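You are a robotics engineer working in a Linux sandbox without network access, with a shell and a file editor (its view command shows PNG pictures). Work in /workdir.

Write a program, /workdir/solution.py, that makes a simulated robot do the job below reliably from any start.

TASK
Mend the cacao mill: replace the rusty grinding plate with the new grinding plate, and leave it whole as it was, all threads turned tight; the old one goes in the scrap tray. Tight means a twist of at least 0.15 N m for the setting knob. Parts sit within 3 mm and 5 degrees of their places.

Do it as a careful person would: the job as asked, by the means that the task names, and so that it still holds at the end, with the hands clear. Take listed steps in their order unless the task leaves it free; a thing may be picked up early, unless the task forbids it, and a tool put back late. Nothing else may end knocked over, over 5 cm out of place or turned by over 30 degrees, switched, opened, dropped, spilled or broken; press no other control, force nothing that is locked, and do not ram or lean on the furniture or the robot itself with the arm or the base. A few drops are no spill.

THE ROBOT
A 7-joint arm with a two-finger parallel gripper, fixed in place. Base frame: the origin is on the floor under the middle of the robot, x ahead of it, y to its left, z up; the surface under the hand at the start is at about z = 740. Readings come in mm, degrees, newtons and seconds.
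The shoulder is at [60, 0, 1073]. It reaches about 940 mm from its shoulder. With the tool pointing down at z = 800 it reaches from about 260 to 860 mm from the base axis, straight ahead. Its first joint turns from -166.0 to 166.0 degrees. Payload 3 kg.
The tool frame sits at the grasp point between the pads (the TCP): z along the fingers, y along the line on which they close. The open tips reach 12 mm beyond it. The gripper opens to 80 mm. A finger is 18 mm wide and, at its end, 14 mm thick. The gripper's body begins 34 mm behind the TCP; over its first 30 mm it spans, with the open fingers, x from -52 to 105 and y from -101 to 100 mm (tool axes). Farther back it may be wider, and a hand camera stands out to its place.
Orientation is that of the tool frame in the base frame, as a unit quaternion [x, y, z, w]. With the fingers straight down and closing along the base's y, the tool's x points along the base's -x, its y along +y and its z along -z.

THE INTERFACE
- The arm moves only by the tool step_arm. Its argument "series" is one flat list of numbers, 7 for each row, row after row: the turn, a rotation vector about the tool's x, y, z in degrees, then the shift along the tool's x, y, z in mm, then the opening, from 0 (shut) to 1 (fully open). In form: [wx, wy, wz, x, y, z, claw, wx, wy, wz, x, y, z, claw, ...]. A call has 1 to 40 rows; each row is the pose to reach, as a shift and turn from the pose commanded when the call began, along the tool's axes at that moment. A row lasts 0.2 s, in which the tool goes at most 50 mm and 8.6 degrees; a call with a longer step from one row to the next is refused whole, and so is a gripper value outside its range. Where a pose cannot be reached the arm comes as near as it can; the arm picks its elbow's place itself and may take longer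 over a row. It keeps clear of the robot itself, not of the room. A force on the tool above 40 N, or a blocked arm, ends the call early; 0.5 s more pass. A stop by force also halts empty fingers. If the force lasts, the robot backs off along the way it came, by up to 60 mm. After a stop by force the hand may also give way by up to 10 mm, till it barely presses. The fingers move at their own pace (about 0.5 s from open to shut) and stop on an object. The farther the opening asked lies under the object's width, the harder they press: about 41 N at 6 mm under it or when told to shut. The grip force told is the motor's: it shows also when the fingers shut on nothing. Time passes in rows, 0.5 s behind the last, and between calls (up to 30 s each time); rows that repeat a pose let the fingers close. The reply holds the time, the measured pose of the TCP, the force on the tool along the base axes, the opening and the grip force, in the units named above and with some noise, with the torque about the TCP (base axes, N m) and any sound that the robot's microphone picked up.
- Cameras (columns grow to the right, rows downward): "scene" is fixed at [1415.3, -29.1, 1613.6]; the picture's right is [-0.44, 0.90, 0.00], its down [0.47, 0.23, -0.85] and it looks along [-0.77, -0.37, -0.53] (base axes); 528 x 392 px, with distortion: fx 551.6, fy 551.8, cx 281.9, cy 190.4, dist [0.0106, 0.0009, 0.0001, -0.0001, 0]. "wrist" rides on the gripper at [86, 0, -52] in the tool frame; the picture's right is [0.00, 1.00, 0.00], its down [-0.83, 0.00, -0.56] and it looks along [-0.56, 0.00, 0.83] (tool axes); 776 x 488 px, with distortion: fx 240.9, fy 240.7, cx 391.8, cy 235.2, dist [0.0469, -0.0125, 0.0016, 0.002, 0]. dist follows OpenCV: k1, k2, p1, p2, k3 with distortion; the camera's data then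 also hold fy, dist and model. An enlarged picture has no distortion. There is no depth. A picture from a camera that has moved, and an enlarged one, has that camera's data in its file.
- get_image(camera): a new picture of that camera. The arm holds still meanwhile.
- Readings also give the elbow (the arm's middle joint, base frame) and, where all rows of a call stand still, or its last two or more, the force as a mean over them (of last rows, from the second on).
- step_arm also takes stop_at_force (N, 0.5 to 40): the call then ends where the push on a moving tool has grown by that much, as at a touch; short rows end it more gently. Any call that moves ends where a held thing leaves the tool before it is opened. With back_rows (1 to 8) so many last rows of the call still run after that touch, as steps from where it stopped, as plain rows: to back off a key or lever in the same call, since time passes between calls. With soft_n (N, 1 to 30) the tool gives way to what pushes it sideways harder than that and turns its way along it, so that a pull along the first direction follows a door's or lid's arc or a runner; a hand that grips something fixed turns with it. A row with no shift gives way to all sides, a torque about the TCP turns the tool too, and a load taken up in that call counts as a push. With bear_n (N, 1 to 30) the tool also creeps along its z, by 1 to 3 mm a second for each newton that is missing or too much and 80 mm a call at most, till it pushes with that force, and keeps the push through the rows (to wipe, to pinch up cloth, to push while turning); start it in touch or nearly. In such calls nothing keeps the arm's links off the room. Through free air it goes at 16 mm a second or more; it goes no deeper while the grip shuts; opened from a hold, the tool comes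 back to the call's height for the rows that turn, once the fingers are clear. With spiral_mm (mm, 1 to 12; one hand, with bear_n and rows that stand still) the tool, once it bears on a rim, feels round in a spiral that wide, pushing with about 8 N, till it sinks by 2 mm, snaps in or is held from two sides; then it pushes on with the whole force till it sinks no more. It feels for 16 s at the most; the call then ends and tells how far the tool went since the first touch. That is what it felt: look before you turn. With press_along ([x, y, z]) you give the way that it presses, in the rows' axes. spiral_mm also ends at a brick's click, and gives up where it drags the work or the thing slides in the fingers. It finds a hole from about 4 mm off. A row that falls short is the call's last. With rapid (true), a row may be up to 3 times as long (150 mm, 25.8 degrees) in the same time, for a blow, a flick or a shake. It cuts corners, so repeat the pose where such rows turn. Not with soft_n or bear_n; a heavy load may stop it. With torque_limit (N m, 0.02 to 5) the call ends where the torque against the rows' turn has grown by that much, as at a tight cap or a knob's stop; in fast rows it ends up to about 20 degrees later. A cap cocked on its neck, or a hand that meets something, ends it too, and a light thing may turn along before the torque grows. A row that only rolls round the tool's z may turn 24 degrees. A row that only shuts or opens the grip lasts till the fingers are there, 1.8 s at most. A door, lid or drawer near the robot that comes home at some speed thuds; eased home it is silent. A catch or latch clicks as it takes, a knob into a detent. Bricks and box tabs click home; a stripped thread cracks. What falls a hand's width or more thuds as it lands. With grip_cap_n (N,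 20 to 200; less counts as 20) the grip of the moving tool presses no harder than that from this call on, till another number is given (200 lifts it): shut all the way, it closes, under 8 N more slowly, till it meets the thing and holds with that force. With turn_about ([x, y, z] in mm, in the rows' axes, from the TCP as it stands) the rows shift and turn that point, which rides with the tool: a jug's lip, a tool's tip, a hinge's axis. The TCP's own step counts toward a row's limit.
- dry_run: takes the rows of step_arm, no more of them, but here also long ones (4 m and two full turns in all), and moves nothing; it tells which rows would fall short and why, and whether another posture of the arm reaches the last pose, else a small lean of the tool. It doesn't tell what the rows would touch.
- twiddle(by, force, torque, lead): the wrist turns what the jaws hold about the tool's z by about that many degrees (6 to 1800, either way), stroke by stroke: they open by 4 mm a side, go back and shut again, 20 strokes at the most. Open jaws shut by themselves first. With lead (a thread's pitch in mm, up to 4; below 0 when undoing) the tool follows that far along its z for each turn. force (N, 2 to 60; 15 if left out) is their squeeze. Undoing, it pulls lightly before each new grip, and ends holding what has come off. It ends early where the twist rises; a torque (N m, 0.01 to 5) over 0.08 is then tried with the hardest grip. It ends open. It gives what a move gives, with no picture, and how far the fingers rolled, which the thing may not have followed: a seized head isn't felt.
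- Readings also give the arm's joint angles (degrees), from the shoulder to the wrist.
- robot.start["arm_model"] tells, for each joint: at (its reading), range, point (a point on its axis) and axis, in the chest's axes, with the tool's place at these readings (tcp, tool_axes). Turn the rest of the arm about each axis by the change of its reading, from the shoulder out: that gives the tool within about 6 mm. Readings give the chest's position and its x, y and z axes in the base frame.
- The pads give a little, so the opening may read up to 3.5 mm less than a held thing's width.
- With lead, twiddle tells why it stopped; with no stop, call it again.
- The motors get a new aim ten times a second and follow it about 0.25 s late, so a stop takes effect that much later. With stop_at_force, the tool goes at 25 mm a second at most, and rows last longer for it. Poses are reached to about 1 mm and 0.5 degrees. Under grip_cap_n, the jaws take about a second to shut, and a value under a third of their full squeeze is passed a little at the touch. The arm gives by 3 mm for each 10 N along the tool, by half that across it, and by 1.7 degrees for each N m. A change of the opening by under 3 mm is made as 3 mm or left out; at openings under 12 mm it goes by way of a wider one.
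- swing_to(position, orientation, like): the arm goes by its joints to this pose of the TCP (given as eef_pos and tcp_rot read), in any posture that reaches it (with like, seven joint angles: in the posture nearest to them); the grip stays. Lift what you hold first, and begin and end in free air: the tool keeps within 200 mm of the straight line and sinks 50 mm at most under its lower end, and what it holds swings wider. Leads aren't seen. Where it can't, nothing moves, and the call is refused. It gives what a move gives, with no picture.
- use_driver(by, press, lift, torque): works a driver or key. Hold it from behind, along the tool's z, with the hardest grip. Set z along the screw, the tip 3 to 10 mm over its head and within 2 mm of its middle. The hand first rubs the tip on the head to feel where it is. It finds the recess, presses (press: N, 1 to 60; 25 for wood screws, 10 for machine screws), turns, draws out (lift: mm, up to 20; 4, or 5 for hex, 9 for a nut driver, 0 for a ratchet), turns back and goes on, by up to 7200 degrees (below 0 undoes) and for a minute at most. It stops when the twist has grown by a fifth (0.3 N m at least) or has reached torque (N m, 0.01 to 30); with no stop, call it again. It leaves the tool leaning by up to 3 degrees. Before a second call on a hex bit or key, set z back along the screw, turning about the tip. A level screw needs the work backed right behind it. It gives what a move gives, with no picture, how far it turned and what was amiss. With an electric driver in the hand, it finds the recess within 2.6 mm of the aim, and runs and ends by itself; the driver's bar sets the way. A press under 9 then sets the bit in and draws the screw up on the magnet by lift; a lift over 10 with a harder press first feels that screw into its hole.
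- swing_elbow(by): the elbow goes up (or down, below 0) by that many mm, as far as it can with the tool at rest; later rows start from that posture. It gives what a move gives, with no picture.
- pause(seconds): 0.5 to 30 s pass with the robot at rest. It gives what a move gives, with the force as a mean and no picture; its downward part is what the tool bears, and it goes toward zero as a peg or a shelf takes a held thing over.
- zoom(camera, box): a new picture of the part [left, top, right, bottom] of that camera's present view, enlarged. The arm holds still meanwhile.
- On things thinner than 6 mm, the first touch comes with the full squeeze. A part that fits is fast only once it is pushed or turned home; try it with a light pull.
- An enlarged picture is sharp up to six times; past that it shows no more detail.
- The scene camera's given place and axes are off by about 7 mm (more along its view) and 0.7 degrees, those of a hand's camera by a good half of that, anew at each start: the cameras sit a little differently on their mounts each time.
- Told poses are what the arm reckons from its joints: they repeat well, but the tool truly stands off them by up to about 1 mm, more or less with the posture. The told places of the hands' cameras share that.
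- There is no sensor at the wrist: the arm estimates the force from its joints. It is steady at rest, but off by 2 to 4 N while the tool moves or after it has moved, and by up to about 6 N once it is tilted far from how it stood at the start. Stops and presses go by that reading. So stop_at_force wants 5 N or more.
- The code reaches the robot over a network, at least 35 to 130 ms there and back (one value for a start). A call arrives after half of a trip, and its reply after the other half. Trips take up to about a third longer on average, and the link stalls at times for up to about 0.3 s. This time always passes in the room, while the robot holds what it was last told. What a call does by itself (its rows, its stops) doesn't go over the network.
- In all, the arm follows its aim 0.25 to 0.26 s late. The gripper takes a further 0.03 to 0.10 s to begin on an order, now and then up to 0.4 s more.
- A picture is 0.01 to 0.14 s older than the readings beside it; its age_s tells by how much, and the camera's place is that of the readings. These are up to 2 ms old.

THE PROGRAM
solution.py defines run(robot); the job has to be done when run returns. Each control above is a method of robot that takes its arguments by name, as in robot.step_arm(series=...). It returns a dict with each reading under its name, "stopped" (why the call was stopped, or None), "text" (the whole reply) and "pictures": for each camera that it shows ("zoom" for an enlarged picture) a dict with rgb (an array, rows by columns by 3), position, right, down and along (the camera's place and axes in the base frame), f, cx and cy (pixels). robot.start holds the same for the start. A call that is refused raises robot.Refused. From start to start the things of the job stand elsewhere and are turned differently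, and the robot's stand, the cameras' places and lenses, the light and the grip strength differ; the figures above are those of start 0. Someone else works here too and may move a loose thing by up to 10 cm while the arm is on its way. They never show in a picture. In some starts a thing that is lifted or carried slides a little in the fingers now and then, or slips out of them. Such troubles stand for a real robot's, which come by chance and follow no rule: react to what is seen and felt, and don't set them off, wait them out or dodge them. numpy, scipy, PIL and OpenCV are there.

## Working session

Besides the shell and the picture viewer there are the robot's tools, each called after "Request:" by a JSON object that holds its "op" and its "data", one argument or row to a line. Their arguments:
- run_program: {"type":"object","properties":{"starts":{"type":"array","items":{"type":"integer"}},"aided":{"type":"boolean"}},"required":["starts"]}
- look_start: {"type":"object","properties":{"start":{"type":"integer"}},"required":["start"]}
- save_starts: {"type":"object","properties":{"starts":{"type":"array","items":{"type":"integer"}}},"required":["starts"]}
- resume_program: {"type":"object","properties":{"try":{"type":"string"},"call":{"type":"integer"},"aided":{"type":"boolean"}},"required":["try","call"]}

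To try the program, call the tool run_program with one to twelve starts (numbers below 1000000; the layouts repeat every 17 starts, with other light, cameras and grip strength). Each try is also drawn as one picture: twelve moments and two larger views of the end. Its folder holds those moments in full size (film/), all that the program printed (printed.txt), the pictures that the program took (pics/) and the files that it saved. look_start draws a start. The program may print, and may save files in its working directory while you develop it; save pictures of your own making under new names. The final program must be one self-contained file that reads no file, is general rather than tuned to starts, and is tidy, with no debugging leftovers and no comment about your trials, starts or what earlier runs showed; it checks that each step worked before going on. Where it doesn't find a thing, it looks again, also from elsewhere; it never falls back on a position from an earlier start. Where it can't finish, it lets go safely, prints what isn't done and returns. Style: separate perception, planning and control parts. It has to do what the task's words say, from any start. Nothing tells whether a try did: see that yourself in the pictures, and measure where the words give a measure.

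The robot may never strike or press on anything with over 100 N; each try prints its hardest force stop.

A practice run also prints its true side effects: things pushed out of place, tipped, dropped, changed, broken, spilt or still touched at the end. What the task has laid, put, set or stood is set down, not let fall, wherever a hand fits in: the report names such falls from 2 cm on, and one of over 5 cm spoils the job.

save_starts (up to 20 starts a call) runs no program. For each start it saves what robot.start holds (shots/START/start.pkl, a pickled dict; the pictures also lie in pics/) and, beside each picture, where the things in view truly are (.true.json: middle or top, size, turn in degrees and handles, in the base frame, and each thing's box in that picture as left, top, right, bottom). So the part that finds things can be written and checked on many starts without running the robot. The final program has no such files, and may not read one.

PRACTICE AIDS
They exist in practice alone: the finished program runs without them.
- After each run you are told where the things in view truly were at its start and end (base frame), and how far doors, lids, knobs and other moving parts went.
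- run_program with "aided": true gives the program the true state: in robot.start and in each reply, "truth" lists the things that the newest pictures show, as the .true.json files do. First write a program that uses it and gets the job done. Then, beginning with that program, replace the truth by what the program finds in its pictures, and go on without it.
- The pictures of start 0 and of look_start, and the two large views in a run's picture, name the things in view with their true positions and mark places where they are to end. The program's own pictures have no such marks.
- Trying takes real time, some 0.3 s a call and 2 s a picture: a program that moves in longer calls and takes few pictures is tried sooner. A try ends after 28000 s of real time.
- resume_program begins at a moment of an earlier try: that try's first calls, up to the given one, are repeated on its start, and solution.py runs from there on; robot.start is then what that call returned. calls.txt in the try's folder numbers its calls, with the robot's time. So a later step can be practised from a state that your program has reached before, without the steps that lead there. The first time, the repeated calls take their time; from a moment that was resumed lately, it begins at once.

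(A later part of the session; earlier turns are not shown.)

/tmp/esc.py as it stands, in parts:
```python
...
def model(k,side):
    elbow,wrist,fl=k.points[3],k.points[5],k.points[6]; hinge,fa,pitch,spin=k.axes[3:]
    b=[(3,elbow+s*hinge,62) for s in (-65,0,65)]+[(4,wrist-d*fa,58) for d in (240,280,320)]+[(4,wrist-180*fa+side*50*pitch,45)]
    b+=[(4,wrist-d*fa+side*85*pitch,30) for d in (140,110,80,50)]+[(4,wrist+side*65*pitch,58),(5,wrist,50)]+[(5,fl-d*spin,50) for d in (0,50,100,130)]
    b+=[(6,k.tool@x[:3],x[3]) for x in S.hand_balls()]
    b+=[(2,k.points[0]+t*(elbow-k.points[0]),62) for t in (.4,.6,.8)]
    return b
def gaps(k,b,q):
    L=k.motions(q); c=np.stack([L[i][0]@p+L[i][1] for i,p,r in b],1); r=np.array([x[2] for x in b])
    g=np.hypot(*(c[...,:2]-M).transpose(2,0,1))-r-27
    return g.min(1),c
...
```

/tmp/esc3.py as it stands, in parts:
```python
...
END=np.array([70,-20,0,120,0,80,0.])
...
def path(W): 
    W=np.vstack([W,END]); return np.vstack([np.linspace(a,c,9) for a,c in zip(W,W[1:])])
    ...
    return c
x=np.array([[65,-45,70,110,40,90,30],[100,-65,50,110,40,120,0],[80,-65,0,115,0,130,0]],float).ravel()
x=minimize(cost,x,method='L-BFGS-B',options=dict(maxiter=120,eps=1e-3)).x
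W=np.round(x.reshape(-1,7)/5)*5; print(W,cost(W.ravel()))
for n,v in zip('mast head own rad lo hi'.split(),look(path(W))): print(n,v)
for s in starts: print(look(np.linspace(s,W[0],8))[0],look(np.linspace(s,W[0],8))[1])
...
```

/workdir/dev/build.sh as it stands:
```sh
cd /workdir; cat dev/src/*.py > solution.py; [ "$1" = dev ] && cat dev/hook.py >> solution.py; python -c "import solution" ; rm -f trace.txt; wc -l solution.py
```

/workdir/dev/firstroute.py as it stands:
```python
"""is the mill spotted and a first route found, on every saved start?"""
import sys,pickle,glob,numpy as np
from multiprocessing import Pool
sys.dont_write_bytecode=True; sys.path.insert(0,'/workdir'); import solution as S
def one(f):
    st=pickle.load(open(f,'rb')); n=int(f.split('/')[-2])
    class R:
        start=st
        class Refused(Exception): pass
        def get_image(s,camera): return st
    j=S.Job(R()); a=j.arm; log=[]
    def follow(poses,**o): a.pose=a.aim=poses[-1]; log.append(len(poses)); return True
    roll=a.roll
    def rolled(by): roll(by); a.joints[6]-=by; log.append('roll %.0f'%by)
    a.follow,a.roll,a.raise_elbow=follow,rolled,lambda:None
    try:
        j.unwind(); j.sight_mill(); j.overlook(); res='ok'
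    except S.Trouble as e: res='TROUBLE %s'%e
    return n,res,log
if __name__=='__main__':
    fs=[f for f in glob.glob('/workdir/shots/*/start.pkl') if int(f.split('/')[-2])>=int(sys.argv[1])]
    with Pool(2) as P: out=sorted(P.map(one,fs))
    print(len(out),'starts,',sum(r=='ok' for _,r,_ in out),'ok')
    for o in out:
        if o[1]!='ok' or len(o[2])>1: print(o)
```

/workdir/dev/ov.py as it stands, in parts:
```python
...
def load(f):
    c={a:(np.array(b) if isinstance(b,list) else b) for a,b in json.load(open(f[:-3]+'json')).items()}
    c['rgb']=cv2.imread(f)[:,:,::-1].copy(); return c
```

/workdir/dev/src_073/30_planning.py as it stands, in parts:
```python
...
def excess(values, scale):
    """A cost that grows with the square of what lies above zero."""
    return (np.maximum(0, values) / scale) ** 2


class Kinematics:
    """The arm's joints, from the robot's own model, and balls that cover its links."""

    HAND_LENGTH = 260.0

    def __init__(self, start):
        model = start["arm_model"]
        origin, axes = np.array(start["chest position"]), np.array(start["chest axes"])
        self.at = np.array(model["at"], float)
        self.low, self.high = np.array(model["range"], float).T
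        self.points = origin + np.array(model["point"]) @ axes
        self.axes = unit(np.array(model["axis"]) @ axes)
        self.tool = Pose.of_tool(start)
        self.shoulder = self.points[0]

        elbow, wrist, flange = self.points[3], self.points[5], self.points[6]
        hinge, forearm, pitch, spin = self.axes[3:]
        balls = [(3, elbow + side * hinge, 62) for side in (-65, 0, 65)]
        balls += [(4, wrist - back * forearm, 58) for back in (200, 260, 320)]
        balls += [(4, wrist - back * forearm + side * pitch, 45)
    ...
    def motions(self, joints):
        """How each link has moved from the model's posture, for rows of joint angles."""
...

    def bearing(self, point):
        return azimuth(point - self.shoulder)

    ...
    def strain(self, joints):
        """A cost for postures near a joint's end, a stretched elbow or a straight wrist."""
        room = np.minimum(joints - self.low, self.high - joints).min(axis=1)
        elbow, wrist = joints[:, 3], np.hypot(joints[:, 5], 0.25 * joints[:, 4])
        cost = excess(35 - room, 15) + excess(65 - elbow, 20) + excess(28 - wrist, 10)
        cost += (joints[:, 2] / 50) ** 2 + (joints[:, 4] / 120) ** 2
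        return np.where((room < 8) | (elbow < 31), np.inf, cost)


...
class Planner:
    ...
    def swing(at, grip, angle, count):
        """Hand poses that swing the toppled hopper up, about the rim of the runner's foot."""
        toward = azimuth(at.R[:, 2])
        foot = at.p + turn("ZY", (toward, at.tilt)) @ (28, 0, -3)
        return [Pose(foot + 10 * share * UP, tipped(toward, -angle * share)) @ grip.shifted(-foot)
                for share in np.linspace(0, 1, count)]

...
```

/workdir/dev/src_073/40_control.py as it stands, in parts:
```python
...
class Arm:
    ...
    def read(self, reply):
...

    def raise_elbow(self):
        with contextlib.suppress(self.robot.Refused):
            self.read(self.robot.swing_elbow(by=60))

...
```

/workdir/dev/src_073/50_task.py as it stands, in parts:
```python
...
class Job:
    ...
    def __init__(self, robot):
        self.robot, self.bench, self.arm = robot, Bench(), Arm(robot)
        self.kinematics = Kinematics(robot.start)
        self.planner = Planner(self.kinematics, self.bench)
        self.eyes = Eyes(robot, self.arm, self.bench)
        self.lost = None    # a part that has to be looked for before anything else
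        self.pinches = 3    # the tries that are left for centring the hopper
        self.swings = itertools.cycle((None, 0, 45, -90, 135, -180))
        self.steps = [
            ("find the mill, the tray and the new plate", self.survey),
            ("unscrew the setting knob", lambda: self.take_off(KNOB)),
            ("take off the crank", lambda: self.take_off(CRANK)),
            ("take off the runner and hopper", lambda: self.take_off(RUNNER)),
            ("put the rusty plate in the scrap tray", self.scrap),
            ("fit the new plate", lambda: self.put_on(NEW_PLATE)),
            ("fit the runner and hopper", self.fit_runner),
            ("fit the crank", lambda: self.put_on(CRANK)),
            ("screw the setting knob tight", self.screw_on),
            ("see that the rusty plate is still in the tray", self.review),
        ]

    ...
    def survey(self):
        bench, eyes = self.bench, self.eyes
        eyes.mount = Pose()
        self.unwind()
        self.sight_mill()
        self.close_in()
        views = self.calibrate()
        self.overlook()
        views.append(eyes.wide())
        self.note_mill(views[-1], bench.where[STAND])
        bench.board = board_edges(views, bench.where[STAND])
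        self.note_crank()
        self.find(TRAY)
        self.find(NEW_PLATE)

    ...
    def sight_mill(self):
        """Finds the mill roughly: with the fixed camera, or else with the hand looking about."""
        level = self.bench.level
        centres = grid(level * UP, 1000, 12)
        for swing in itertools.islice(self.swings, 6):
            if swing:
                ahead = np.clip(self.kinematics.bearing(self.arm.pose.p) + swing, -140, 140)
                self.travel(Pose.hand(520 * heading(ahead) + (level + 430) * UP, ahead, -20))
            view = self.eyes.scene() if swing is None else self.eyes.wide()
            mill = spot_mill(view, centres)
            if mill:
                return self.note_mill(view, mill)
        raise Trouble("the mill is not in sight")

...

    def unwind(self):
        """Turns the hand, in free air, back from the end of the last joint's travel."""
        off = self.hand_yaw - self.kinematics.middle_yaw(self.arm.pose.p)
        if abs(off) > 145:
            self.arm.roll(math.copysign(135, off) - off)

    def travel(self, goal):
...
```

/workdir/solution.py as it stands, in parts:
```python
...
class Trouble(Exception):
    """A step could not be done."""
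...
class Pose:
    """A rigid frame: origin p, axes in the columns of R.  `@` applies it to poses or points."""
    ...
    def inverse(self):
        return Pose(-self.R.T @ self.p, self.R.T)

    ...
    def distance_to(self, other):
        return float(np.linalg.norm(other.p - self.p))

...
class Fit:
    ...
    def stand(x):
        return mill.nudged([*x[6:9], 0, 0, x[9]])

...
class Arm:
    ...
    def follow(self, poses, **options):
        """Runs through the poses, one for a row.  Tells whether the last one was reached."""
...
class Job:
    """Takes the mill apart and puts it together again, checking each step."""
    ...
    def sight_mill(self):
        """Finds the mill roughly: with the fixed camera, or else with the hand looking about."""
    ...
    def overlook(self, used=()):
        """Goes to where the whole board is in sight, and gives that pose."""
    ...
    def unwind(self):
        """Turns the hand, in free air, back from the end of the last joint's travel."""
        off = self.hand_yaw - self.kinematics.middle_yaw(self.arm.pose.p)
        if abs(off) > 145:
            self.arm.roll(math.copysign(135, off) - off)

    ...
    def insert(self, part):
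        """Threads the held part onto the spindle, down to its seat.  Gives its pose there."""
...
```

```bash
cd /workdir; python - <<'E'
s=open('/tmp/esc3.py').read()
s=s[:s.index("x=np.array([[65")]+"W=np.array([[65,-45,80,105,40,90,20],[120,-75,30,115,25,135,0],[75,-75,-25,130,-20,125,0]],float); END=np.array([60,-25,0,125,0,80,0.])\n"+s[s.index("for n,v in zip"):]
open('/tmp/esc4.py','w').write(s)
E
python /tmp/esc4.py
python - <<'E'
import re
p='/workdir/dev/src/30_planning.py'; s=open(p).read()
s=s.replace('''    HAND_LENGTH = 260.0

''','''    HAND_LENGTH = 260.0

    # A mast rises from the robot's own stand.  An arm that lies behind it can only get to the front
    # by way of postures that back off from it, fold in over the shoulder, and unfold again.
    MAST = np.array([-157.0, 157.0, 0.0])
    ROUND_THE_MAST = np.array([(65, -45, 80, 105, 40, 90, 20), (120, -75, 30, 115, 25, 135, 0),
                               (75, -75, -25, 130, -20, 125, 0), (60, -25, 0, 125, 0, 80, 0)], float)

''')
s=s.replace('''    def bearing(self, point):
''','''    def tool_at(self, joints):
        R, p = self.motions(joints[None])[-1]
        return Pose(p[0], R[0]) @ self.tool

    def starts_behind_mast(self):
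        """Whether the forearm, whose web lies to one side of the wrist, passes behind the mast."""
        wrist, forearm, pitch = self.points[5], self.axes[4], self.axes[5]
        return self.bearing(wrist) > 90 and np.cross(self.MAST - wrist - 85 * pitch, forearm)[2] > 0

    def bearing(self, point):
''',1)
open(p,'w').write(s)
p='/workdir/dev/src/40_control.py'; s=open(p).read()
s=s.replace('''    def raise_elbow(self):
''','''    def swing(self, pose, joints):
        """Goes by the joints, through free air, to a pose in a given posture."""
        self.read(self.robot.swing_to(position=pose.p.tolist(), like=joints.tolist(),
                                      orientation=Rotation.from_matrix(pose.R).as_quat().tolist()))
        self.aim = self.pose
        if self.stopped or pose.distance_to(self.pose) > 20:
            raise Trouble(f"the arm did not swing round ({self.stopped or 'it fell short'})")

    def raise_elbow(self):
''',1)
open(p,'w').write(s)
E
cat > /tmp/cls.py <<'E'
import sys,pickle,glob,numpy as np
sys.dont_write_bytecode=True; sys.path.insert(0,'/workdir'); import solution as S
for f in sorted(glob.glob('/workdir/shots/*/start.pkl')):
    st=pickle.load(open(f,'rb')); k=S.Kinematics(st); w,fa,pi=k.points[5],k.axes[4],k.axes[5]
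    if k.bearing(w)>80 or k.starts_behind_mast(): print(f.split('/')[-2],k.starts_behind_mast(),round(k.bearing(w)),round(np.cross(k.MAST-w-85*pi,fa)[2]))
E
sh dev/build.sh; python /tmp/cls.py
cat >> solution.py <<'E'

np.set_printoptions(suppress=True, precision=0, linewidth=200)
def run(robot):
    job = Job(robot); arm = job.arm; kin = job.kinematics
    if kin.starts_behind_mast():
        for q in kin.ROUND_THE_MAST:
            try:
                arm.swing(kin.tool_at(q), q); print('at', arm.pose.p, arm.joints, arm.force)
            except (Trouble, robot.Refused) as e: print('TROUBLE', q, e, arm.joints)
    try:
        job.unwind(); job.sight_mill(); job.overlook(); print('overlook', arm.pose.p, arm.joints)
    except Trouble as e: print('TROUBLE', e, arm.joints)
E
```

```text
mast [179. 178. 162. 150. 143. 143. 152. 169. 193. 193. 155. 134. 125. 117. 144. 193. 250. 248. 248. 240. 231. 215. 191. 176. 171. 152. 130.]
head [141. 157. 149. 145. 147. 124. 111. 111. 124. 124.  83.  43.  33.  49.  73. 122. 163. 206. 206. 178. 150. 123.  99.  84.  80.  84.  69.]
own [299. 298. 283. 266. 249. 233. 218. 204. 190. 190. 178. 169. 162. 158. 151. 140. 133. 129. 129. 146. 166. 189. 200. 210. 221. 234. 248.]
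rad [587. 558. 526. 492. 456. 427. 401. 386. 402. 402. 389. 379. 377. 377. 378. 378. 379. 378. 378. 360. 354. 366. 385. 411. 441. 472. 505.]
lo [1110. 1129. 1153. 1178. 1205. 1231. 1254. 1265. 1256. 1256. 1265. 1273. 1278. 1280. 1280. 1277. 1272. 1252. 1252. 1266. 1275. 1277. 1272. 1259. 1240. 1216. 1187.]
hi [1419. 1428. 1451. 1477. 1503. 1529. 1553. 1573. 1588. 1588. 1611. 1626. 1632. 1631. 1621. 1604. 1580. 1549. 1549. 1563. 1571. 1572. 1567. 1554. 1536. 1521. 1522.]
[ 24.  46.  70.  93. 117. 141. 166. 179.] [ 37.  46.  58.  70.  84. 102. 121. 141.]
[ 17.  17.  32.  60.  88. 119. 154. 179.] [ 11.  17.  29.  39.  61.  92. 116. 141.]
[ 14.  34.  58.  83. 110. 137. 164. 179.] [ 75.  77.  81.  86.  95. 107. 123. 141.]
[ 18.  40.  64.  89. 115. 140. 166. 179.] [ 61.  63.  67.  76.  88. 104. 122. 141.]
[ 30.  42.  62.  88. 111. 134. 162. 179.] [ 14.  24.  38.  55.  74.  96. 118. 141.]
[ 39.  51.  70.  91. 109. 133. 161. 179.] [ 18.  28.  42.  61.  83. 104. 122. 141.]
[-18.  16.  48.  66.  96. 122. 155. 179.] [  6.  12.  21.  36.  58.  83. 111. 141.]
[-472.  122. 1129.] [117.  -2.  -5.]
[-124. -143. 1313.] [146.  -4. -11.]
[ 245.    1. 1272.] [58. -4.  7.]
2249 solution.py
1708 False 113 -38
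1712 False 104 -19
1725 False 113 -34
1729 False 105 -27
1746 False 115 -32
1763 True 140 121
1793 True 130 73
1814 False 99 -46
1831 True 124 64
1848 True 132 182
1865 False 112 -31
1899 False 110 -30
1933 True 135 188
330 False 80 -145
335 True 137 134
352 False 107 -29
624 True 133 158
```

Request:
{"op": "run_program", "data": {
  "starts": [624,1793,1848,1831]
}}

```text
start 624: the program ran to its end; ended at 27 s after 7 calls; force stops 0; side effects: none; picture: runs/078_start624/film.png
truly, at the start (base frame, mm): grinding plate middle [136.0, 629.0, 760.0], turned 111.0 degrees; mill runner middle [8.0, 723.0, 851.0], turned -45.0 degrees; copper hopper middle [8.0, 723.0, 850.0], turned -45.0 degrees; mill crank middle [37.0, 694.0, 898.0], turned -45.0 degrees; setting knob middle [8.0, 723.0, 905.0], turned -45.0 degrees; rusty grinding plate middle [8.0, 723.0, 806.0], turned -45.0 degrees; scrap top [178.0, 496.0, 756.0], turned -45.0 degrees
truly, at the end (base frame, mm): grinding plate middle [136.0, 629.0, 760.0], turned 111.0 degrees; mill runner middle [8.0, 723.0, 851.0], turned -45.0 degrees; copper hopper middle [8.0, 723.0, 850.0], turned -45.0 degrees; mill crank middle [37.0, 694.0, 898.0], turned -45.0 degrees; setting knob middle [8.0, 723.0, 905.0], turned -45.0 degrees; rusty grinding plate middle [8.0, 723.0, 806.0], turned -45.0 degrees; scrap top [178.0, 496.0, 756.0], turned -45.0 degrees; cacao mill stand middle [8.0, 723.0, 830.0], turned -45.0 degrees; cacao mill work board middle [-20.0, 694.0, 746.0], turned -45.0 degrees
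at [-472.  122. 1130.] [ 65. -43.  81. 105.  38.  89.  21.] [1. 1. 0.]
at [-124. -143. 1313.] [ 70.  48. 164. 119.  -9. 118.  90.] [ 0. -1.  1.]
at [ 245.    1. 1273.] [ 44. -64. -18. 132. -13. 117. -25.] [ 1. -1. -0.]
at [ 271.  365. 1202.] [ 58. -25.   2. 125.   1.  80.  -1.] [ 0. -0.  1.]
overlook [ -33.  693. 1110.] [ 79.  29.  26.  75. -13.  79.  74.]

start 1793: the program ran to its end; ended at 24 s after 6 calls; force stops 0; side effects: none; picture: runs/078_start1793/film.png
truly, at the start (base frame, mm): grinding plate middle [370.0, 575.0, 760.0], turned 169.0 degrees; mill runner middle [150.0, 652.0, 851.0], turned -45.0 degrees; copper hopper middle [150.0, 652.0, 850.0], turned -45.0 degrees; mill crank middle [178.0, 624.0, 898.0], turned -45.0 degrees; setting knob middle [150.0, 652.0, 905.0], turned -45.0 degrees; rusty grinding plate middle [150.0, 652.0, 806.0], turned -45.0 degrees; scrap top [320.0, 426.0, 756.0], turned -45.0 degrees
truly, at the end (base frame, mm): grinding plate middle [370.0, 575.0, 760.0], turned 169.0 degrees; mill runner middle [150.0, 652.0, 851.0], turned -45.0 degrees; copper hopper middle [150.0, 652.0, 850.0], turned -45.0 degrees; mill crank middle [178.0, 624.0, 898.0], turned -45.0 degrees; setting knob middle [150.0, 652.0, 905.0], turned -45.0 degrees; rusty grinding plate middle [150.0, 652.0, 806.0], turned -45.0 degrees; scrap top [320.0, 426.0, 756.0], turned -45.0 degrees; cacao mill stand middle [150.0, 652.0, 830.0], turned -45.0 degrees; cacao mill work board middle [122.0, 624.0, 746.0], turned -45.0 degrees; scrap tray middle [320.0, 426.0, 762.0], turned -45.0 degrees
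at [-472.  122. 1129.] [ 65. -44.  81. 105.  39.  89.  21.] [-1.  1.  0.]
at [-124. -143. 1314.] [ 70.  48. 164. 119.  -9. 118.  90.] [-1. -1. -2.]
at [ 245.    2. 1272.] [ 45. -64. -18. 132. -12. 117. -25.] [-1.  2.  0.]
at [ 270.  366. 1202.] [ 58. -25.   2. 125.   1.  80.  -1.] [-1. -0.  1.]
overlook [ 130.  616. 1109.] [67. 12. 18. 98. -4. 70. 26.]

start 1848: the program ran to its end; ended at 24 s after 6 calls; force stops 0; side effects: none; picture: runs/078_start1848/film.png
truly, at the start (base frame, mm): grinding plate middle [136.0, 629.0, 760.0], turned 111.0 degrees; mill runner middle [8.0, 723.0, 851.0], turned -45.0 degrees; copper hopper middle [8.0, 723.0, 850.0], turned -45.0 degrees; mill crank middle [37.0, 694.0, 898.0], turned -45.0 degrees; setting knob middle [8.0, 723.0, 905.0], turned -45.0 degrees; rusty grinding plate middle [8.0, 723.0, 806.0], turned -45.0 degrees; scrap top [178.0, 496.0, 756.0], turned -45.0 degrees
truly, at the end (base frame, mm): grinding plate middle [136.0, 629.0, 760.0], turned 111.0 degrees; mill runner middle [8.0, 723.0, 851.0], turned -45.0 degrees; copper hopper middle [8.0, 723.0, 850.0], turned -45.0 degrees; mill crank middle [37.0, 694.0, 898.0], turned -45.0 degrees; setting knob middle [8.0, 723.0, 905.0], turned -45.0 degrees; rusty grinding plate middle [8.0, 723.0, 806.0], turned -45.0 degrees; scrap top [178.0, 496.0, 756.0], turned -45.0 degrees; cacao mill stand middle [8.0, 723.0, 830.0], turned -45.0 degrees; cacao mill work board middle [-20.0, 694.0, 746.0], turned -45.0 degrees; scrap tray middle [178.0, 496.0, 762.0], turned -45.0 degrees
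at [-472.  122. 1129.] [ 66. -44.  80. 105.  39.  89.  21.] [-1.  2. -1.]
at [-125. -143. 1314.] [ 70.  48. 164. 119.  -9. 118.  90.] [-0. -2. -1.]
at [ 245.    2. 1272.] [ 45. -64. -18. 132. -12. 117. -25.] [ 0. -1. -1.]
at [ 270.  366. 1202.] [ 58. -25.   2. 125.   1.  80.  -1.] [ 1. -1.  0.]
overlook [ -27.  675. 1110.] [ 77.  25.  26.  81. -11.  76.  44.]

start 1831: the program ran to its end; ended at 8 s after 6 calls; force stops 0; side effects: none; picture: runs/078_start1831/film.png
truly, at the start (base frame, mm): grinding plate middle [136.0, 629.0, 760.0], turned 111.0 degrees; mill runner middle [8.0, 723.0, 851.0], turned -45.0 degrees; copper hopper middle [8.0, 723.0, 850.0], turned -45.0 degrees; mill crank middle [37.0, 694.0, 898.0], turned -45.0 degrees; setting knob middle [8.0, 723.0, 905.0], turned -45.0 degrees; rusty grinding plate middle [8.0, 723.0, 806.0], turned -45.0 degrees; scrap top [178.0, 496.0, 756.0], turned -45.0 degrees
truly, at the end (base frame, mm): grinding plate middle [136.0, 629.0, 760.0], turned 111.0 degrees; mill runner middle [8.0, 723.0, 851.0], turned -45.0 degrees; copper hopper middle [8.0, 723.0, 850.0], turned -45.0 degrees; mill crank middle [37.0, 694.0, 898.0], turned -45.0 degrees; setting knob middle [8.0, 723.0, 905.0], turned -45.0 degrees; rusty grinding plate middle [8.0, 723.0, 806.0], turned -45.0 degrees
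at [-473.  122. 1128.] [ 65. -44.  81. 105.  39.  89.  21.] [ 0.  2. -2.]
at [-123. -143. 1313.] [ 71.  48. 164. 119.  -9. 118.  90.] [ 0.  1. -0.]
TROUBLE [ 75. -75. -25. 130. -20. 125.   0.] it found no way there; nothing moved [ 71.  48. 164. 119.  -9. 118.  90.]
TROUBLE [ 60. -25.   0. 125.   0.  80.   0.] it found no way there; nothing moved [ 71.  48. 164. 119.  -9. 118.  90.]
TROUBLE no clear route [ 71.  48. 164. 119.  -9. 118.  90.]
```

```bash
cd /workdir; sh dev/build.sh; cat >> solution.py <<'E'

np.set_printoptions(suppress=True, precision=0, linewidth=200)
def run(robot):
    job = Job(robot); arm = job.arm; kin = job.kinematics
    W = np.vstack([arm.joints, kin.ROUND_THE_MAST])
    def dry(W):
        qs = np.vstack([np.linspace(a, b, 10)[1:] for a, b in zip(W, W[1:])]); rows = []
        for q in qs:
            ch = arm.pose.inverse() @ kin.tool_at(q); rows += [*Rotation.from_matrix(ch.R).as_rotvec(degrees=True), *ch.p, 1]
        try: t = robot.dry_run(series=[float(v) for v in rows])['text']
        except robot.Refused as e: t = 'REFUSED %s' % e
        print('dry', t[:200])
    dry(W)
    if robot.start['eef_pos'][0] > -150:
        for q in np.vstack([W[1]] + [np.linspace(a, b, 4)[1:] for a, b in zip(W[1:], W[2:])]):
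            try:
                arm.swing(kin.tool_at(q), q); print('at', q, arm.joints)
            except (Trouble, robot.Refused) as e: print('TROUBLE', q, e, arm.joints)
    else:
        for a, b in zip(W, W[1:]):
            for qs in np.split(np.linspace(a, b, 25)[1:], 2):
                print(arm.follow([kin.tool_at(q) for q in qs]), qs[-1], arm.joints)
E
```

```text
2249 solution.py
```

Request:
{"op": "run_program", "data": {
  "starts": [1831,1793,1933]
}}

```text
start 1831: the program ran to its end; ended at 15 s after 11 calls; force stops 0; side effects: none; picture: runs/079_start1831/film.png
truly, at the start (base frame, mm): grinding plate middle [136.0, 629.0, 760.0], turned 111.0 degrees; mill runner middle [8.0, 723.0, 851.0], turned -45.0 degrees; copper hopper middle [8.0, 723.0, 850.0], turned -45.0 degrees; mill crank middle [37.0, 694.0, 898.0], turned -45.0 degrees; setting knob middle [8.0, 723.0, 905.0], turned -45.0 degrees; rusty grinding plate middle [8.0, 723.0, 806.0], turned -45.0 degrees; scrap top [178.0, 496.0, 756.0], turned -45.0 degrees
truly, at the end (base frame, mm): grinding plate middle [136.0, 629.0, 760.0], turned 111.0 degrees; mill runner middle [8.0, 723.0, 851.0], turned -45.0 degrees; copper hopper middle [8.0, 723.0, 850.0], turned -45.0 degrees; mill crank middle [37.0, 694.0, 898.0], turned -45.0 degrees; setting knob middle [8.0, 723.0, 905.0], turned -45.0 degrees; rusty grinding plate middle [8.0, 723.0, 806.0], turned -45.0 degrees; scrap top [178.0, 496.0, 756.0], turned -45.0 degrees
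dry every row is in reach
at [ 65. -45.  80. 105.  40.  90.  20.] [ 66. -44.  80. 105.  39.  89.  21.]
at [ 83. -55.  63. 108.  35. 105.  13.] [ 84. -54.  63. 109.  34. 104.  14.]
at [102. -65.  47. 112.  30. 120.   7.] [111. -57.  47. 113.  25. 115.  15.]
at [120. -75.  30. 115.  25. 135.   0.] [130. -70.  30. 116.  23. 131.   9.]
at [105. -75.  12. 120.  10. 132.   0.] [103. -75.  12. 120.  10. 132.  -2.]
at [ 90. -75.  -7. 125.  -5. 128.   0.] [ 87. -75.  -6. 125.  -5. 128.  -3.]
at [ 75. -75. -25. 130. -20. 125.   0.] [ 71. -73. -25. 130. -19. 124.  -4.]
at [ 70. -58. -17. 128. -13. 110.   0.] [ 67. -57. -15. 128. -12. 110.  -2.]
at [ 65. -42.  -8. 127.  -7.  95.   0.] [ 62. -41.  -7. 126.  -6.  95.  -1.]
at [ 60. -25.   0. 125.   0.  80.   0.] [ 58. -25.   1. 125.   1.  80.  -1.]

start 1793: the program ran to its end; ended at 24 s after 9 calls; force stops 0; side effects: none; picture: runs/079_start1793/film.png
truly, at the start (base frame, mm): grinding plate middle [370.0, 575.0, 760.0], turned 169.0 degrees; mill runner middle [150.0, 652.0, 851.0], turned -45.0 degrees; copper hopper middle [150.0, 652.0, 850.0], turned -45.0 degrees; mill crank middle [178.0, 624.0, 898.0], turned -45.0 degrees; setting knob middle [150.0, 652.0, 905.0], turned -45.0 degrees; rusty grinding plate middle [150.0, 652.0, 806.0], turned -45.0 degrees; scrap top [320.0, 426.0, 756.0], turned -45.0 degrees
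truly, at the end (base frame, mm): grinding plate middle [370.0, 575.0, 760.0], turned 169.0 degrees; mill runner middle [150.0, 652.0, 851.0], turned -45.0 degrees; copper hopper middle [150.0, 652.0, 850.0], turned -45.0 degrees; mill crank middle [178.0, 624.0, 898.0], turned -45.0 degrees; setting knob middle [150.0, 652.0, 905.0], turned -45.0 degrees; rusty grinding plate middle [150.0, 652.0, 806.0], turned -45.0 degrees; scrap top [320.0, 426.0, 756.0], turned -45.0 degrees
dry every row is in reach
True [ 62. -45.  62. 115.  35.  90.  57.] [ 75. -31.  58. 116.  22.  83.  67.]
True [ 65. -45.  80. 105.  40.  90.  20.] [ 70. -12.  93. 107.  10.  78.  42.]
True [ 92. -60.  55. 110.  32. 112.  10.] [114. -38.  52. 112.  17. 102.  29.]
True [120. -75.  30. 115.  25. 135.   0.] [141. -64.  30. 117.  21. 127.  19.]
True [ 98. -75.   2. 122.   2. 130.   0.] [129. -74.   0. 123.  -1. 130.  28.]
True [ 75. -75. -25. 130. -20. 125.   0.] [112. -91. -23. 127. -24. 139.  36.]
True [ 68. -50. -12. 128. -10. 102.   0.] [125. -71. -30. 124. -33. 120.  39.]
True [ 60. -25.   0. 125.   0.  80.   0.] [142. -56. -52. 121. -42.  99.  38.]

start 1933: the program ran to its end; ended at 24 s after 9 calls; force stops 0; side effects: none; picture: runs/079_start1933/film.png
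truly, at the start (base frame, mm): grinding plate middle [136.0, 629.0, 760.0], turned 111.0 degrees; mill runner middle [8.0, 723.0, 851.0], turned -45.0 degrees; copper hopper middle [8.0, 723.0, 850.0], turned -45.0 degrees; mill crank middle [37.0, 694.0, 898.0], turned -45.0 degrees; setting knob middle [8.0, 723.0, 905.0], turned -45.0 degrees; rusty grinding plate middle [8.0, 723.0, 806.0], turned -45.0 degrees; scrap top [178.0, 496.0, 756.0], turned -45.0 degrees
truly, at the end (base frame, mm): grinding plate middle [136.0, 629.0, 760.0], turned 111.0 degrees; mill runner middle [8.0, 723.0, 851.0], turned -45.0 degrees; copper hopper middle [8.0, 723.0, 850.0], turned -45.0 degrees; mill crank middle [37.0, 694.0, 898.0], turned -45.0 degrees; setting knob middle [8.0, 723.0, 905.0], turned -45.0 degrees; rusty grinding plate middle [8.0, 723.0, 806.0], turned -45.0 degrees; scrap top [178.0, 496.0, 756.0], turned -45.0 degrees
dry every row is in reach
True [ 44. -45.  82. 102.  42.  89.  61.] [ 45. -37.  85. 102.  36.  85.  65.]
True [ 65. -45.  80. 105.  40.  90.  20.] [ 69. -30.  85. 106.  27.  82.  29.]
True [ 92. -60.  55. 110.  32. 112.  10.] [106. -45.  54. 112.  22. 105.  23.]
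True [120. -75.  30. 115.  25. 135.   0.] [135. -68.  31. 117.  22. 129.  14.]
True [ 98. -75.   2. 122.   2. 130.   0.] [122. -74.   1. 123.  -0. 130.  22.]
True [ 75. -75. -25. 130. -20. 125.   0.] [108. -90. -24. 127. -24. 137.  31.]
True [ 68. -50. -12. 128. -10. 102.   0.] [120. -68. -30. 124. -31. 118.  35.]
True [ 60. -25.   0. 125.   0.  80.   0.] [137. -52. -51. 122. -38.  95.  35.]
```

```bash
cd /workdir; python - <<'E'
def rep(p,a,b):
    s=open(p).read(); assert s.count(a)==1,(p,a,s.count(a)); open(p,'w').write(s.replace(a,b))
P='/workdir/dev/src/30_planning.py'; T='/workdir/dev/src/50_task.py'
rep(P,'''    # A mast rises from the robot's own stand.  An arm that lies behind it can only get to the front
    # by way of postures that back off from it, fold in over the shoulder, and unfold again.
    MAST = np.array([-157.0, 157.0, 0.0])
    ROUND_THE_MAST = np.array([(65, -45, 80, 105, 40, 90, 20), (120, -75, 30, 115, 25, 135, 0),
                               (75, -75, -25, 130, -20, 125, 0), (60, -25, 0, 125, 0, 80, 0)], float)
''','''    # A mast rises from the robot's own stand.  An arm that lies behind it can only get to the front
    # by way of postures that back off from it, fold in over the shoulder, and unfold again.
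    MAST = np.array([-157.0, 157.0, 0.0])
    CLEAR_OF_MAST = 100.0       # the bearing up to which the arm passes it freely
    ROUND_MAST = ((65, -45, 80, 105, 40, 90, 20), (120, -75, 30, 115, 25, 135, 0),
                  (75, -75, -25, 130, -20, 125, 0), (60, -25, 0, 125, 0, 80, 0))
''')
rep(P,'''    def starts_behind_mast(self):
        """Whether the forearm, whose web lies to one side of the wrist, passes behind the mast."""
        wrist, forearm, pitch = self.points[5], self.axes[4], self.axes[5]
        return self.bearing(wrist) > 90 and np.cross(self.MAST - wrist - 85 * pitch, forearm)[2] > 0
''','''    def way_round_mast(self):
        """The postures that lead to the front, if the arm begins behind the mast."""
        wrist, forearm, pitch = self.points[5], self.axes[4], self.axes[5]
        web = wrist + 85 * pitch        # the forearm is cranked to one side
        if self.bearing(wrist) < self.CLEAR_OF_MAST or np.cross(self.MAST - web, forearm)[2] < 15:
            return []
        way = np.array(self.ROUND_MAST, float)
        return [way[0], *(step for a, b in zip(way, way[1:]) for step in np.linspace(a, b, 4)[1:])]
''')
rep(P,'''        """A cost for postures near a joint's end, a stretched elbow or a straight wrist."""''','''        """A cost for being near a joint's end or the mast, a stretched elbow, a straight wrist."""''')
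rep(P,'''        cost += (joints[:, 2] / 50) ** 2 + (joints[:, 4] / 120) ** 2
''','''        cost += (joints[:, 2] / 50) ** 2 + (joints[:, 4] / 120) ** 2
        cost += excess(joints[:, 0] - self.CLEAR_OF_MAST, 6)
''')
rep(T,'''        self.lost = None    # a part''','''        self.detour = self.kinematics.way_round_mast()
        self.lost = None    # a part''')
rep(T,'''        self.unwind()
''','''        self.free_arm()
''')
rep(T,'''    def unwind(self):
        """Turns the hand, in free air, back from the end of the last joint's travel."""
''','''    def free_arm(self):
        """Gets the arm out from behind the mast, and its last joint back from its end of travel."""
        while self.detour:
            joints = self.detour.pop(0)
            self.arm.swing(self.kinematics.tool_at(joints), joints)
''')
rep(T,'''                ahead = np.clip(self.kinematics.bearing(self.arm.pose.p) + swing, -140, 140)
''','''                ahead = self.kinematics.bearing(self.arm.pose.p) + swing
                ahead = np.clip(ahead, -140, Kinematics.CLEAR_OF_MAST)
''')
E
sh dev/build.sh; awk 'length>100' solution.py; sed -i 's/j.unwind();/j.detour or j.free_arm();/' dev/firstroute.py; grep -n "def swing" solution.py
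cat >> solution.py <<'E'

np.set_printoptions(suppress=True, precision=0, linewidth=200)
def run(robot):
    job = Job(robot); arm = job.arm; kin = job.kinematics
    print(len(job.detour))
    try:
        job.free_arm(); print(arm.joints); job.sight_mill(); job.overlook(); print('overlook', arm.pose.p, arm.joints)
    except (Trouble, robot.Refused) as e: print('TROUBLE', e, arm.joints, len(job.detour))
E
```

```text
2260 solution.py
1418:    def swing(at, grip, angle, count):
1645:    def swing(self, pose, joints):
```

Request:
{"op": "save_starts", "data": {
  "starts": [1950,1967,1984,2001,2018,2035,2052,2069,2086,2103,2120,2137,1810,1827,1844,1861,1878,1895,1912,1929]
}}

```text
shots/1950: start.pkl, pics/000_scene.true.json, pics/000_wrist.true.json
shots/1967: start.pkl, pics/000_scene.true.json, pics/000_wrist.true.json
shots/1984: start.pkl, pics/000_scene.true.json, pics/000_wrist.true.json
shots/2001: start.pkl, pics/000_scene.true.json, pics/000_wrist.true.json
shots/2018: start.pkl, pics/000_scene.true.json, pics/000_wrist.true.json
shots/2035: start.pkl, pics/000_scene.true.json, pics/000_wrist.true.json
shots/2052: start.pkl, pics/000_scene.true.json, pics/000_wrist.true.json
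shots/2069: start.pkl, pics/000_scene.true.json, pics/000_wrist.true.json
shots/2086: start.pkl, pics/000_scene.true.json, pics/000_wrist.true.json
shots/2103: start.pkl, pics/000_scene.true.json, pics/000_wrist.true.json
shots/2120: start.pkl, pics/000_scene.true.json, pics/000_wrist.true.json
shots/2137: start.pkl, pics/000_scene.true.json, pics/000_wrist.true.json
shots/1810: start.pkl, pics/000_scene.true.json, pics/000_wrist.true.json
shots/1827: start.pkl, pics/000_scene.true.json, pics/000_wrist.true.json
shots/1844: start.pkl, pics/000_scene.true.json, pics/000_wrist.true.json
shots/1861: start.pkl, pics/000_scene.true.json, pics/000_wrist.true.json
shots/1878: start.pkl, pics/000_scene.true.json, pics/000_wrist.true.json
shots/1895: start.pkl, pics/000_scene.true.json, pics/000_wrist.true.json
shots/1912: start.pkl, pics/000_scene.true.json, pics/000_wrist.true.json
shots/1929: start.pkl, pics/000_scene.true.json, pics/000_wrist.true.json
```

```bash
cd /workdir; cat > /tmp/cls.py <<'E'
import sys,pickle,glob,numpy as np
sys.dont_write_bytecode=True; sys.path.insert(0,'/tmp'); from esc import model,gaps
sys.path.insert(0,'/workdir'); import solution as S
np.set_printoptions(precision=0,suppress=True,linewidth=200)
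for f in sorted(glob.glob('/workdir/shots/*/start.pkl')):
    st=pickle.load(open(f,'rb')); k=S.Kinematics(st); w,fa,pi=k.points[5],k.axes[4],k.axes[5]
    if k.bearing(w)>85: print(f.split('/')[-2],len(k.way_round_mast()),round(k.bearing(w)),round(np.cross(k.MAST-w-85*pi,fa)[2]),np.array(st['eef_pos']),k.at,gaps(k,model(k,1),np.linspace(k.at,k.ROUND_MAST[0],6))[0] if k.way_round_mast() else '')
E
python /tmp/cls.py
```

```text
1708 0 113 -38 [-133.  466. 1189.] [ 89. -11.  21. 113.   4.  78. 109.] 
1712 0 104 -19 [ -13.  438. 1134.] [ 49. -29.  43. 130.  20.  73.  82.] 
1725 0 113 -34 [-122.  459. 1152.] [ 84. -13.  26. 120.   6.  72. 107.] 
1729 0 105 -27 [ -17.  405. 1106.] [ 59. -32.  36. 139.  19.  69.  84.] 
1746 0 115 -32 [-144.  463. 1173.] [ 89. -11.  23. 115.   4.  75. 110.] 
1763 10 140 121 [-251.  324. 1183.] [ 66. -38.  52. 122.  29.  85. 108.] [ 30.  49.  82. 112. 148. 179.]
1793 10 130 73 [-160.  343. 1205.] [ 59. -44.  45. 125.  29.  90.  95.] [ 17.  21.  54.  92. 138. 179.]
1814 0 99 -46 [  10.  473. 1144.] [ 48. -21.  42. 124.  15.  73.  84.] 
1831 10 124 64 [-140.  380. 1205.] [ 52. -41.  48. 122.  29.  89.  91.] [-18.  30.  62.  98. 140. 179.]
1848 10 132 182 [-302.  471. 1095.] [ 19. -45.  88. 103.  45.  82.  98.] [ 14.  43.  78. 116. 154. 179.]
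1861 0 87 -113 [  89.  487. 1112.] [ 71. -12.  15. 126.   3.  66.  84.] 
1865 0 112 -31 [-106.  444. 1113.] [ 80. -16.  28. 128.   8.  67. 104.] 
1899 0 110 -30 [ -82.  433. 1133.] [ 75. -21.  30. 129.  11.  70.  99.] 
1933 10 135 188 [-322.  446. 1144.] [ 22. -44.  84.  99.  44.  88. 102.] [ 18.  50.  84. 120. 156. 179.]
1950 10 130 63 [-200.  358. 1137.] [ 73. -31.  45. 130.  22.  74. 107.] [ -8.  34.  56.  97. 140. 179.]
1984 0 107 -36 [ -24.  375. 1110.] [ 69. -35.  29. 142.  17.  70.  87.] 
2018 10 130 62 [-199.  359. 1135.] [ 73. -30.  45. 130.  22.  74. 107.] [ -9.  34.  56.  96. 139. 179.]
2035 10 127 66 [-172.  372. 1205.] [ 60. -36.  47. 121.  26.  86.  99.] [-11.  36.  62. 100. 142. 179.]
2069 0 92 -88 [  61.  441. 1131.] [ 65. -23.  22. 131.   9.  70.  82.] 
2086 0 112 -25 [-114.  472. 1123.] [ 66. -13.  41. 122.   9.  69. 103.] 
335 10 137 134 [-220.  347. 1205.] [ 47. -51.  55. 118.  40.  96.  94.] [ 39.  58.  85. 111. 148. 179.]
352 0 107 -29 [ -48.  426. 1134.] [ 65. -26.  34. 131.  15.  72.  91.] 
624 10 133 158 [-233.  402. 1205.] [ 32. -52.  63. 108.  45.  99.  90.] [ 24.  56.  89. 122. 156. 179.]
```

Request:
{"op": "run_program", "data": {
  "starts": [1950,2035,1763,335,1712,2086,1746,1984]
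}}

```text
start 1950: the program ran to its end; ended at 26 s after 12 calls; force stops 0; side effects: none; picture: runs/081_start1950/film.png
truly, at the start (base frame, mm): grinding plate middle [136.0, 629.0, 760.0], turned 111.0 degrees; mill runner middle [8.0, 723.0, 851.0], turned -45.0 degrees; copper hopper middle [8.0, 723.0, 850.0], turned -45.0 degrees; mill crank middle [37.0, 694.0, 898.0], turned -45.0 degrees; setting knob middle [8.0, 723.0, 905.0], turned -45.0 degrees; rusty grinding plate middle [8.0, 723.0, 806.0], turned -45.0 degrees; scrap top [178.0, 496.0, 756.0], turned -45.0 degrees
truly, at the end (base frame, mm): grinding plate middle [136.0, 629.0, 760.0], turned 111.0 degrees; mill runner middle [8.0, 723.0, 851.0], turned -45.0 degrees; copper hopper middle [8.0, 723.0, 850.0], turned -45.0 degrees; mill crank middle [37.0, 694.0, 898.0], turned -45.0 degrees; setting knob middle [8.0, 723.0, 905.0], turned -45.0 degrees; rusty grinding plate middle [8.0, 723.0, 806.0], turned -45.0 degrees; scrap top [178.0, 496.0, 756.0], turned -45.0 degrees; cacao mill stand middle [8.0, 723.0, 830.0], turned -45.0 degrees; cacao mill work board middle [-20.0, 694.0, 746.0], turned -45.0 degrees; scrap tray middle [178.0, 496.0, 762.0], turned -45.0 degrees; leaflet middle [285.0, 869.0, 873.0], turned -57.0 degrees
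10
[ 58. -25.   1. 125.   0.  80.  -0.]
overlook [  -3.  663. 1110.] [75. 22. 24. 86. -9. 74. 41.]

start 2035: the program ran to its end; ended at 27 s after 12 calls; force stops 0; side effects: none; picture: runs/081_start2035/film.png
truly, at the start (base frame, mm): grinding plate middle [136.0, 629.0, 760.0], turned 111.0 degrees; mill runner middle [8.0, 723.0, 851.0], turned -45.0 degrees; copper hopper middle [8.0, 723.0, 850.0], turned -45.0 degrees; mill crank middle [37.0, 694.0, 898.0], turned -45.0 degrees; setting knob middle [8.0, 723.0, 905.0], turned -45.0 degrees; rusty grinding plate middle [8.0, 723.0, 806.0], turned -45.0 degrees; scrap top [178.0, 496.0, 756.0], turned -45.0 degrees
truly, at the end (base frame, mm): grinding plate middle [136.0, 629.0, 760.0], turned 111.0 degrees; mill runner middle [8.0, 723.0, 851.0], turned -45.0 degrees; copper hopper middle [8.0, 723.0, 850.0], turned -45.0 degrees; mill crank middle [37.0, 694.0, 898.0], turned -45.0 degrees; setting knob middle [8.0, 723.0, 905.0], turned -45.0 degrees; rusty grinding plate middle [8.0, 723.0, 806.0], turned -45.0 degrees; scrap top [178.0, 496.0, 756.0], turned -45.0 degrees; cacao mill stand middle [8.0, 723.0, 830.0], turned -45.0 degrees; cacao mill work board middle [-20.0, 694.0, 746.0], turned -45.0 degrees; leaflet middle [285.0, 869.0, 873.0], turned -57.0 degrees; scrap tray middle [178.0, 496.0, 762.0], turned -45.0 degrees
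10
[ 58. -25.   1. 125.   0.  80.  -0.]
overlook [   4.  705. 1112.] [ 78.  30.  23.  72. -12.  79.  70.]

start 1763: the program ran to its end; ended at 27 s after 12 calls; force stops 0; side effects: none; picture: runs/081_start1763/film.png
truly, at the start (base frame, mm): grinding plate middle [136.0, 629.0, 760.0], turned 111.0 degrees; mill runner middle [8.0, 723.0, 851.0], turned -45.0 degrees; copper hopper middle [8.0, 723.0, 850.0], turned -45.0 degrees; mill crank middle [37.0, 694.0, 898.0], turned -45.0 degrees; setting knob middle [8.0, 723.0, 905.0], turned -45.0 degrees; rusty grinding plate middle [8.0, 723.0, 806.0], turned -45.0 degrees; scrap top [178.0, 496.0, 756.0], turned -45.0 degrees
truly, at the end (base frame, mm): grinding plate middle [136.0, 629.0, 760.0], turned 111.0 degrees; mill runner middle [8.0, 723.0, 851.0], turned -45.0 degrees; copper hopper middle [8.0, 723.0, 850.0], turned -45.0 degrees; mill crank middle [37.0, 694.0, 898.0], turned -45.0 degrees; setting knob middle [8.0, 723.0, 905.0], turned -45.0 degrees; rusty grinding plate middle [8.0, 723.0, 806.0], turned -45.0 degrees; scrap top [178.0, 496.0, 756.0], turned -45.0 degrees; cacao mill stand middle [8.0, 723.0, 830.0], turned -45.0 degrees; cacao mill work board middle [-20.0, 694.0, 746.0], turned -45.0 degrees
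10
[ 58. -25.   2. 125.   0.  80.  -0.]
overlook [ -27.  700. 1110.] [ 80.  30.  24.  72. -12.  79.  44.]

start 335: the program ran to its end; ended at 26 s after 12 calls; force stops 0; side effects: none; picture: runs/081_start335/film.png
truly, at the start (base frame, mm): grinding plate middle [136.0, 629.0, 760.0], turned 111.0 degrees; mill runner middle [8.0, 723.0, 851.0], turned -45.0 degrees; copper hopper middle [8.0, 723.0, 850.0], turned -45.0 degrees; mill crank middle [37.0, 694.0, 898.0], turned -45.0 degrees; setting knob middle [8.0, 723.0, 905.0], turned -45.0 degrees; rusty grinding plate middle [8.0, 723.0, 806.0], turned -45.0 degrees; scrap top [178.0, 496.0, 756.0], turned -45.0 degrees
truly, at the end (base frame, mm): grinding plate middle [136.0, 629.0, 760.0], turned 111.0 degrees; mill runner middle [8.0, 723.0, 851.0], turned -45.0 degrees; copper hopper middle [8.0, 723.0, 850.0], turned -45.0 degrees; mill crank middle [37.0, 694.0, 898.0], turned -45.0 degrees; setting knob middle [8.0, 723.0, 905.0], turned -45.0 degrees; rusty grinding plate middle [8.0, 723.0, 806.0], turned -45.0 degrees; scrap top [178.0, 496.0, 756.0], turned -45.0 degrees; cacao mill stand middle [8.0, 723.0, 830.0], turned -45.0 degrees; cacao mill work board middle [-20.0, 694.0, 746.0], turned -45.0 degrees
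10
[ 58. -25.   2. 125.   0.  80.  -0.]
overlook [ -31.  705. 1111.] [ 80.  32.  25.  70. -13.  80.  74.]

start 1712: the program ran to its end; ended at 11 s after 2 calls; force stops 0; side effects: none; picture: runs/081_start1712/film.png
truly, at the start (base frame, mm): grinding plate middle [136.0, 629.0, 760.0], turned 111.0 degrees; mill runner middle [8.0, 723.0, 851.0], turned -45.0 degrees; copper hopper middle [8.0, 723.0, 850.0], turned -45.0 degrees; mill crank middle [37.0, 694.0, 898.0], turned -45.0 degrees; setting knob middle [8.0, 723.0, 905.0], turned -45.0 degrees; rusty grinding plate middle [8.0, 723.0, 806.0], turned -45.0 degrees; scrap top [178.0, 496.0, 756.0], turned -45.0 degrees; scrap tray middle [178.0, 496.0, 762.0], turned -45.0 degrees
truly, at the end (base frame, mm): grinding plate middle [136.0, 629.0, 760.0], turned 111.0 degrees; mill runner middle [8.0, 723.0, 851.0], turned -45.0 degrees; copper hopper middle [8.0, 723.0, 850.0], turned -45.0 degrees; mill crank middle [37.0, 694.0, 898.0], turned -45.0 degrees; setting knob middle [8.0, 723.0, 905.0], turned -45.0 degrees; rusty grinding plate middle [8.0, 723.0, 806.0], turned -45.0 degrees; scrap top [178.0, 496.0, 756.0], turned -45.0 degrees; cacao mill stand middle [8.0, 723.0, 830.0], turned -45.0 degrees; cacao mill work board middle [-20.0, 694.0, 746.0], turned -45.0 degrees; leaflet middle [285.0, 869.0, 873.0], turned -57.0 degrees; scrap tray middle [178.0, 496.0, 762.0], turned -45.0 degrees
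0
[ 49. -29.  43. 130.  20.  73.  82.]
overlook [ -20.  692. 1109.] [ 63.  35.  49.  74. -26.  82.  80.]

start 2086: the program ran to its end; ended at 11 s after 3 calls; force stops 0; side effects: none; picture: runs/081_start2086/film.png
truly, at the start (base frame, mm): grinding plate middle [136.0, 629.0, 760.0], turned 111.0 degrees; mill runner middle [8.0, 723.0, 851.0], turned -45.0 degrees; copper hopper middle [8.0, 723.0, 850.0], turned -45.0 degrees; mill crank middle [37.0, 694.0, 898.0], turned -45.0 degrees; setting knob middle [8.0, 723.0, 905.0], turned -45.0 degrees; rusty grinding plate middle [8.0, 723.0, 806.0], turned -45.0 degrees; scrap top [178.0, 496.0, 756.0], turned -45.0 degrees; cacao mill work board middle [-20.0, 694.0, 746.0], turned -45.0 degrees
truly, at the end (base frame, mm): grinding plate middle [136.0, 629.0, 760.0], turned 111.0 degrees; mill runner middle [8.0, 723.0, 851.0], turned -45.0 degrees; copper hopper middle [8.0, 723.0, 850.0], turned -45.0 degrees; mill crank middle [37.0, 694.0, 898.0], turned -45.0 degrees; setting knob middle [8.0, 723.0, 905.0], turned -45.0 degrees; rusty grinding plate middle [8.0, 723.0, 806.0], turned -45.0 degrees; scrap top [178.0, 496.0, 756.0], turned -45.0 degrees; cacao mill stand middle [8.0, 723.0, 830.0], turned -45.0 degrees; cacao mill work board middle [-20.0, 694.0, 746.0], turned -45.0 degrees; leaflet middle [285.0, 869.0, 873.0], turned -57.0 degrees
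0
[ 68. -13.  40. 122.   9.  68.  83.]
overlook [ -32.  716. 1109.] [ 75.  38.  35.  65. -20.  84.  77.]

start 1746: the program ran to its end; ended at 12 s after 3 calls; force stops 0; side effects: none; picture: runs/081_start1746/film.png
truly, at the start (base frame, mm): grinding plate middle [136.0, 629.0, 760.0], turned 111.0 degrees; mill runner middle [8.0, 723.0, 851.0], turned -45.0 degrees; copper hopper middle [8.0, 723.0, 850.0], turned -45.0 degrees; mill crank middle [37.0, 694.0, 898.0], turned -45.0 degrees; setting knob middle [8.0, 723.0, 905.0], turned -45.0 degrees; rusty grinding plate middle [8.0, 723.0, 806.0], turned -45.0 degrees; scrap top [178.0, 496.0, 756.0], turned -45.0 degrees
truly, at the end (base frame, mm): grinding plate middle [136.0, 629.0, 760.0], turned 111.0 degrees; mill runner middle [8.0, 723.0, 851.0], turned -45.0 degrees; copper hopper middle [8.0, 723.0, 850.0], turned -45.0 degrees; mill crank middle [37.0, 694.0, 898.0], turned -45.0 degrees; setting knob middle [8.0, 723.0, 905.0], turned -45.0 degrees; rusty grinding plate middle [8.0, 723.0, 806.0], turned -45.0 degrees; scrap top [178.0, 496.0, 756.0], turned -45.0 degrees; cacao mill stand middle [8.0, 723.0, 830.0], turned -45.0 degrees; cacao mill work board middle [-20.0, 694.0, 746.0], turned -45.0 degrees
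0
[ 90. -11.  22. 115.   4.  75.  87.]
overlook [ -32.  693. 1109.] [85. 28. 18. 75. -9. 78. 72.]

start 1984: the program ran to its end; ended at 11 s after 3 calls; force stops 0; side effects: none; picture: runs/081_start1984/film.png
truly, at the start (base frame, mm): grinding plate middle [136.0, 629.0, 760.0], turned 111.0 degrees; mill runner middle [8.0, 723.0, 851.0], turned -45.0 degrees; copper hopper middle [8.0, 723.0, 850.0], turned -45.0 degrees; mill crank middle [37.0, 694.0, 898.0], turned -45.0 degrees; setting knob middle [8.0, 723.0, 905.0], turned -45.0 degrees; rusty grinding plate middle [8.0, 723.0, 806.0], turned -45.0 degrees; scrap top [178.0, 496.0, 756.0], turned -45.0 degrees; scrap tray middle [178.0, 496.0, 762.0], turned -45.0 degrees
truly, at the end (base frame, mm): grinding plate middle [136.0, 629.0, 760.0], turned 111.0 degrees; mill runner middle [8.0, 723.0, 851.0], turned -45.0 degrees; copper hopper middle [8.0, 723.0, 850.0], turned -45.0 degrees; mill crank middle [37.0, 694.0, 898.0], turned -45.0 degrees; setting knob middle [8.0, 723.0, 905.0], turned -45.0 degrees; rusty grinding plate middle [8.0, 723.0, 806.0], turned -45.0 degrees; scrap top [178.0, 496.0, 756.0], turned -45.0 degrees; cacao mill stand middle [8.0, 723.0, 830.0], turned -45.0 degrees; cacao mill work board middle [-20.0, 694.0, 746.0], turned -45.0 degrees; leaflet middle [285.0, 869.0, 873.0], turned -57.0 degrees; scrap tray middle [178.0, 496.0, 762.0], turned -45.0 degrees
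0
[ 72. -35.  27. 142.  16.  70.  76.]
overlook [   4.  704. 1108.] [ 73.  33.  31.  71. -16.  81.  73.]
```

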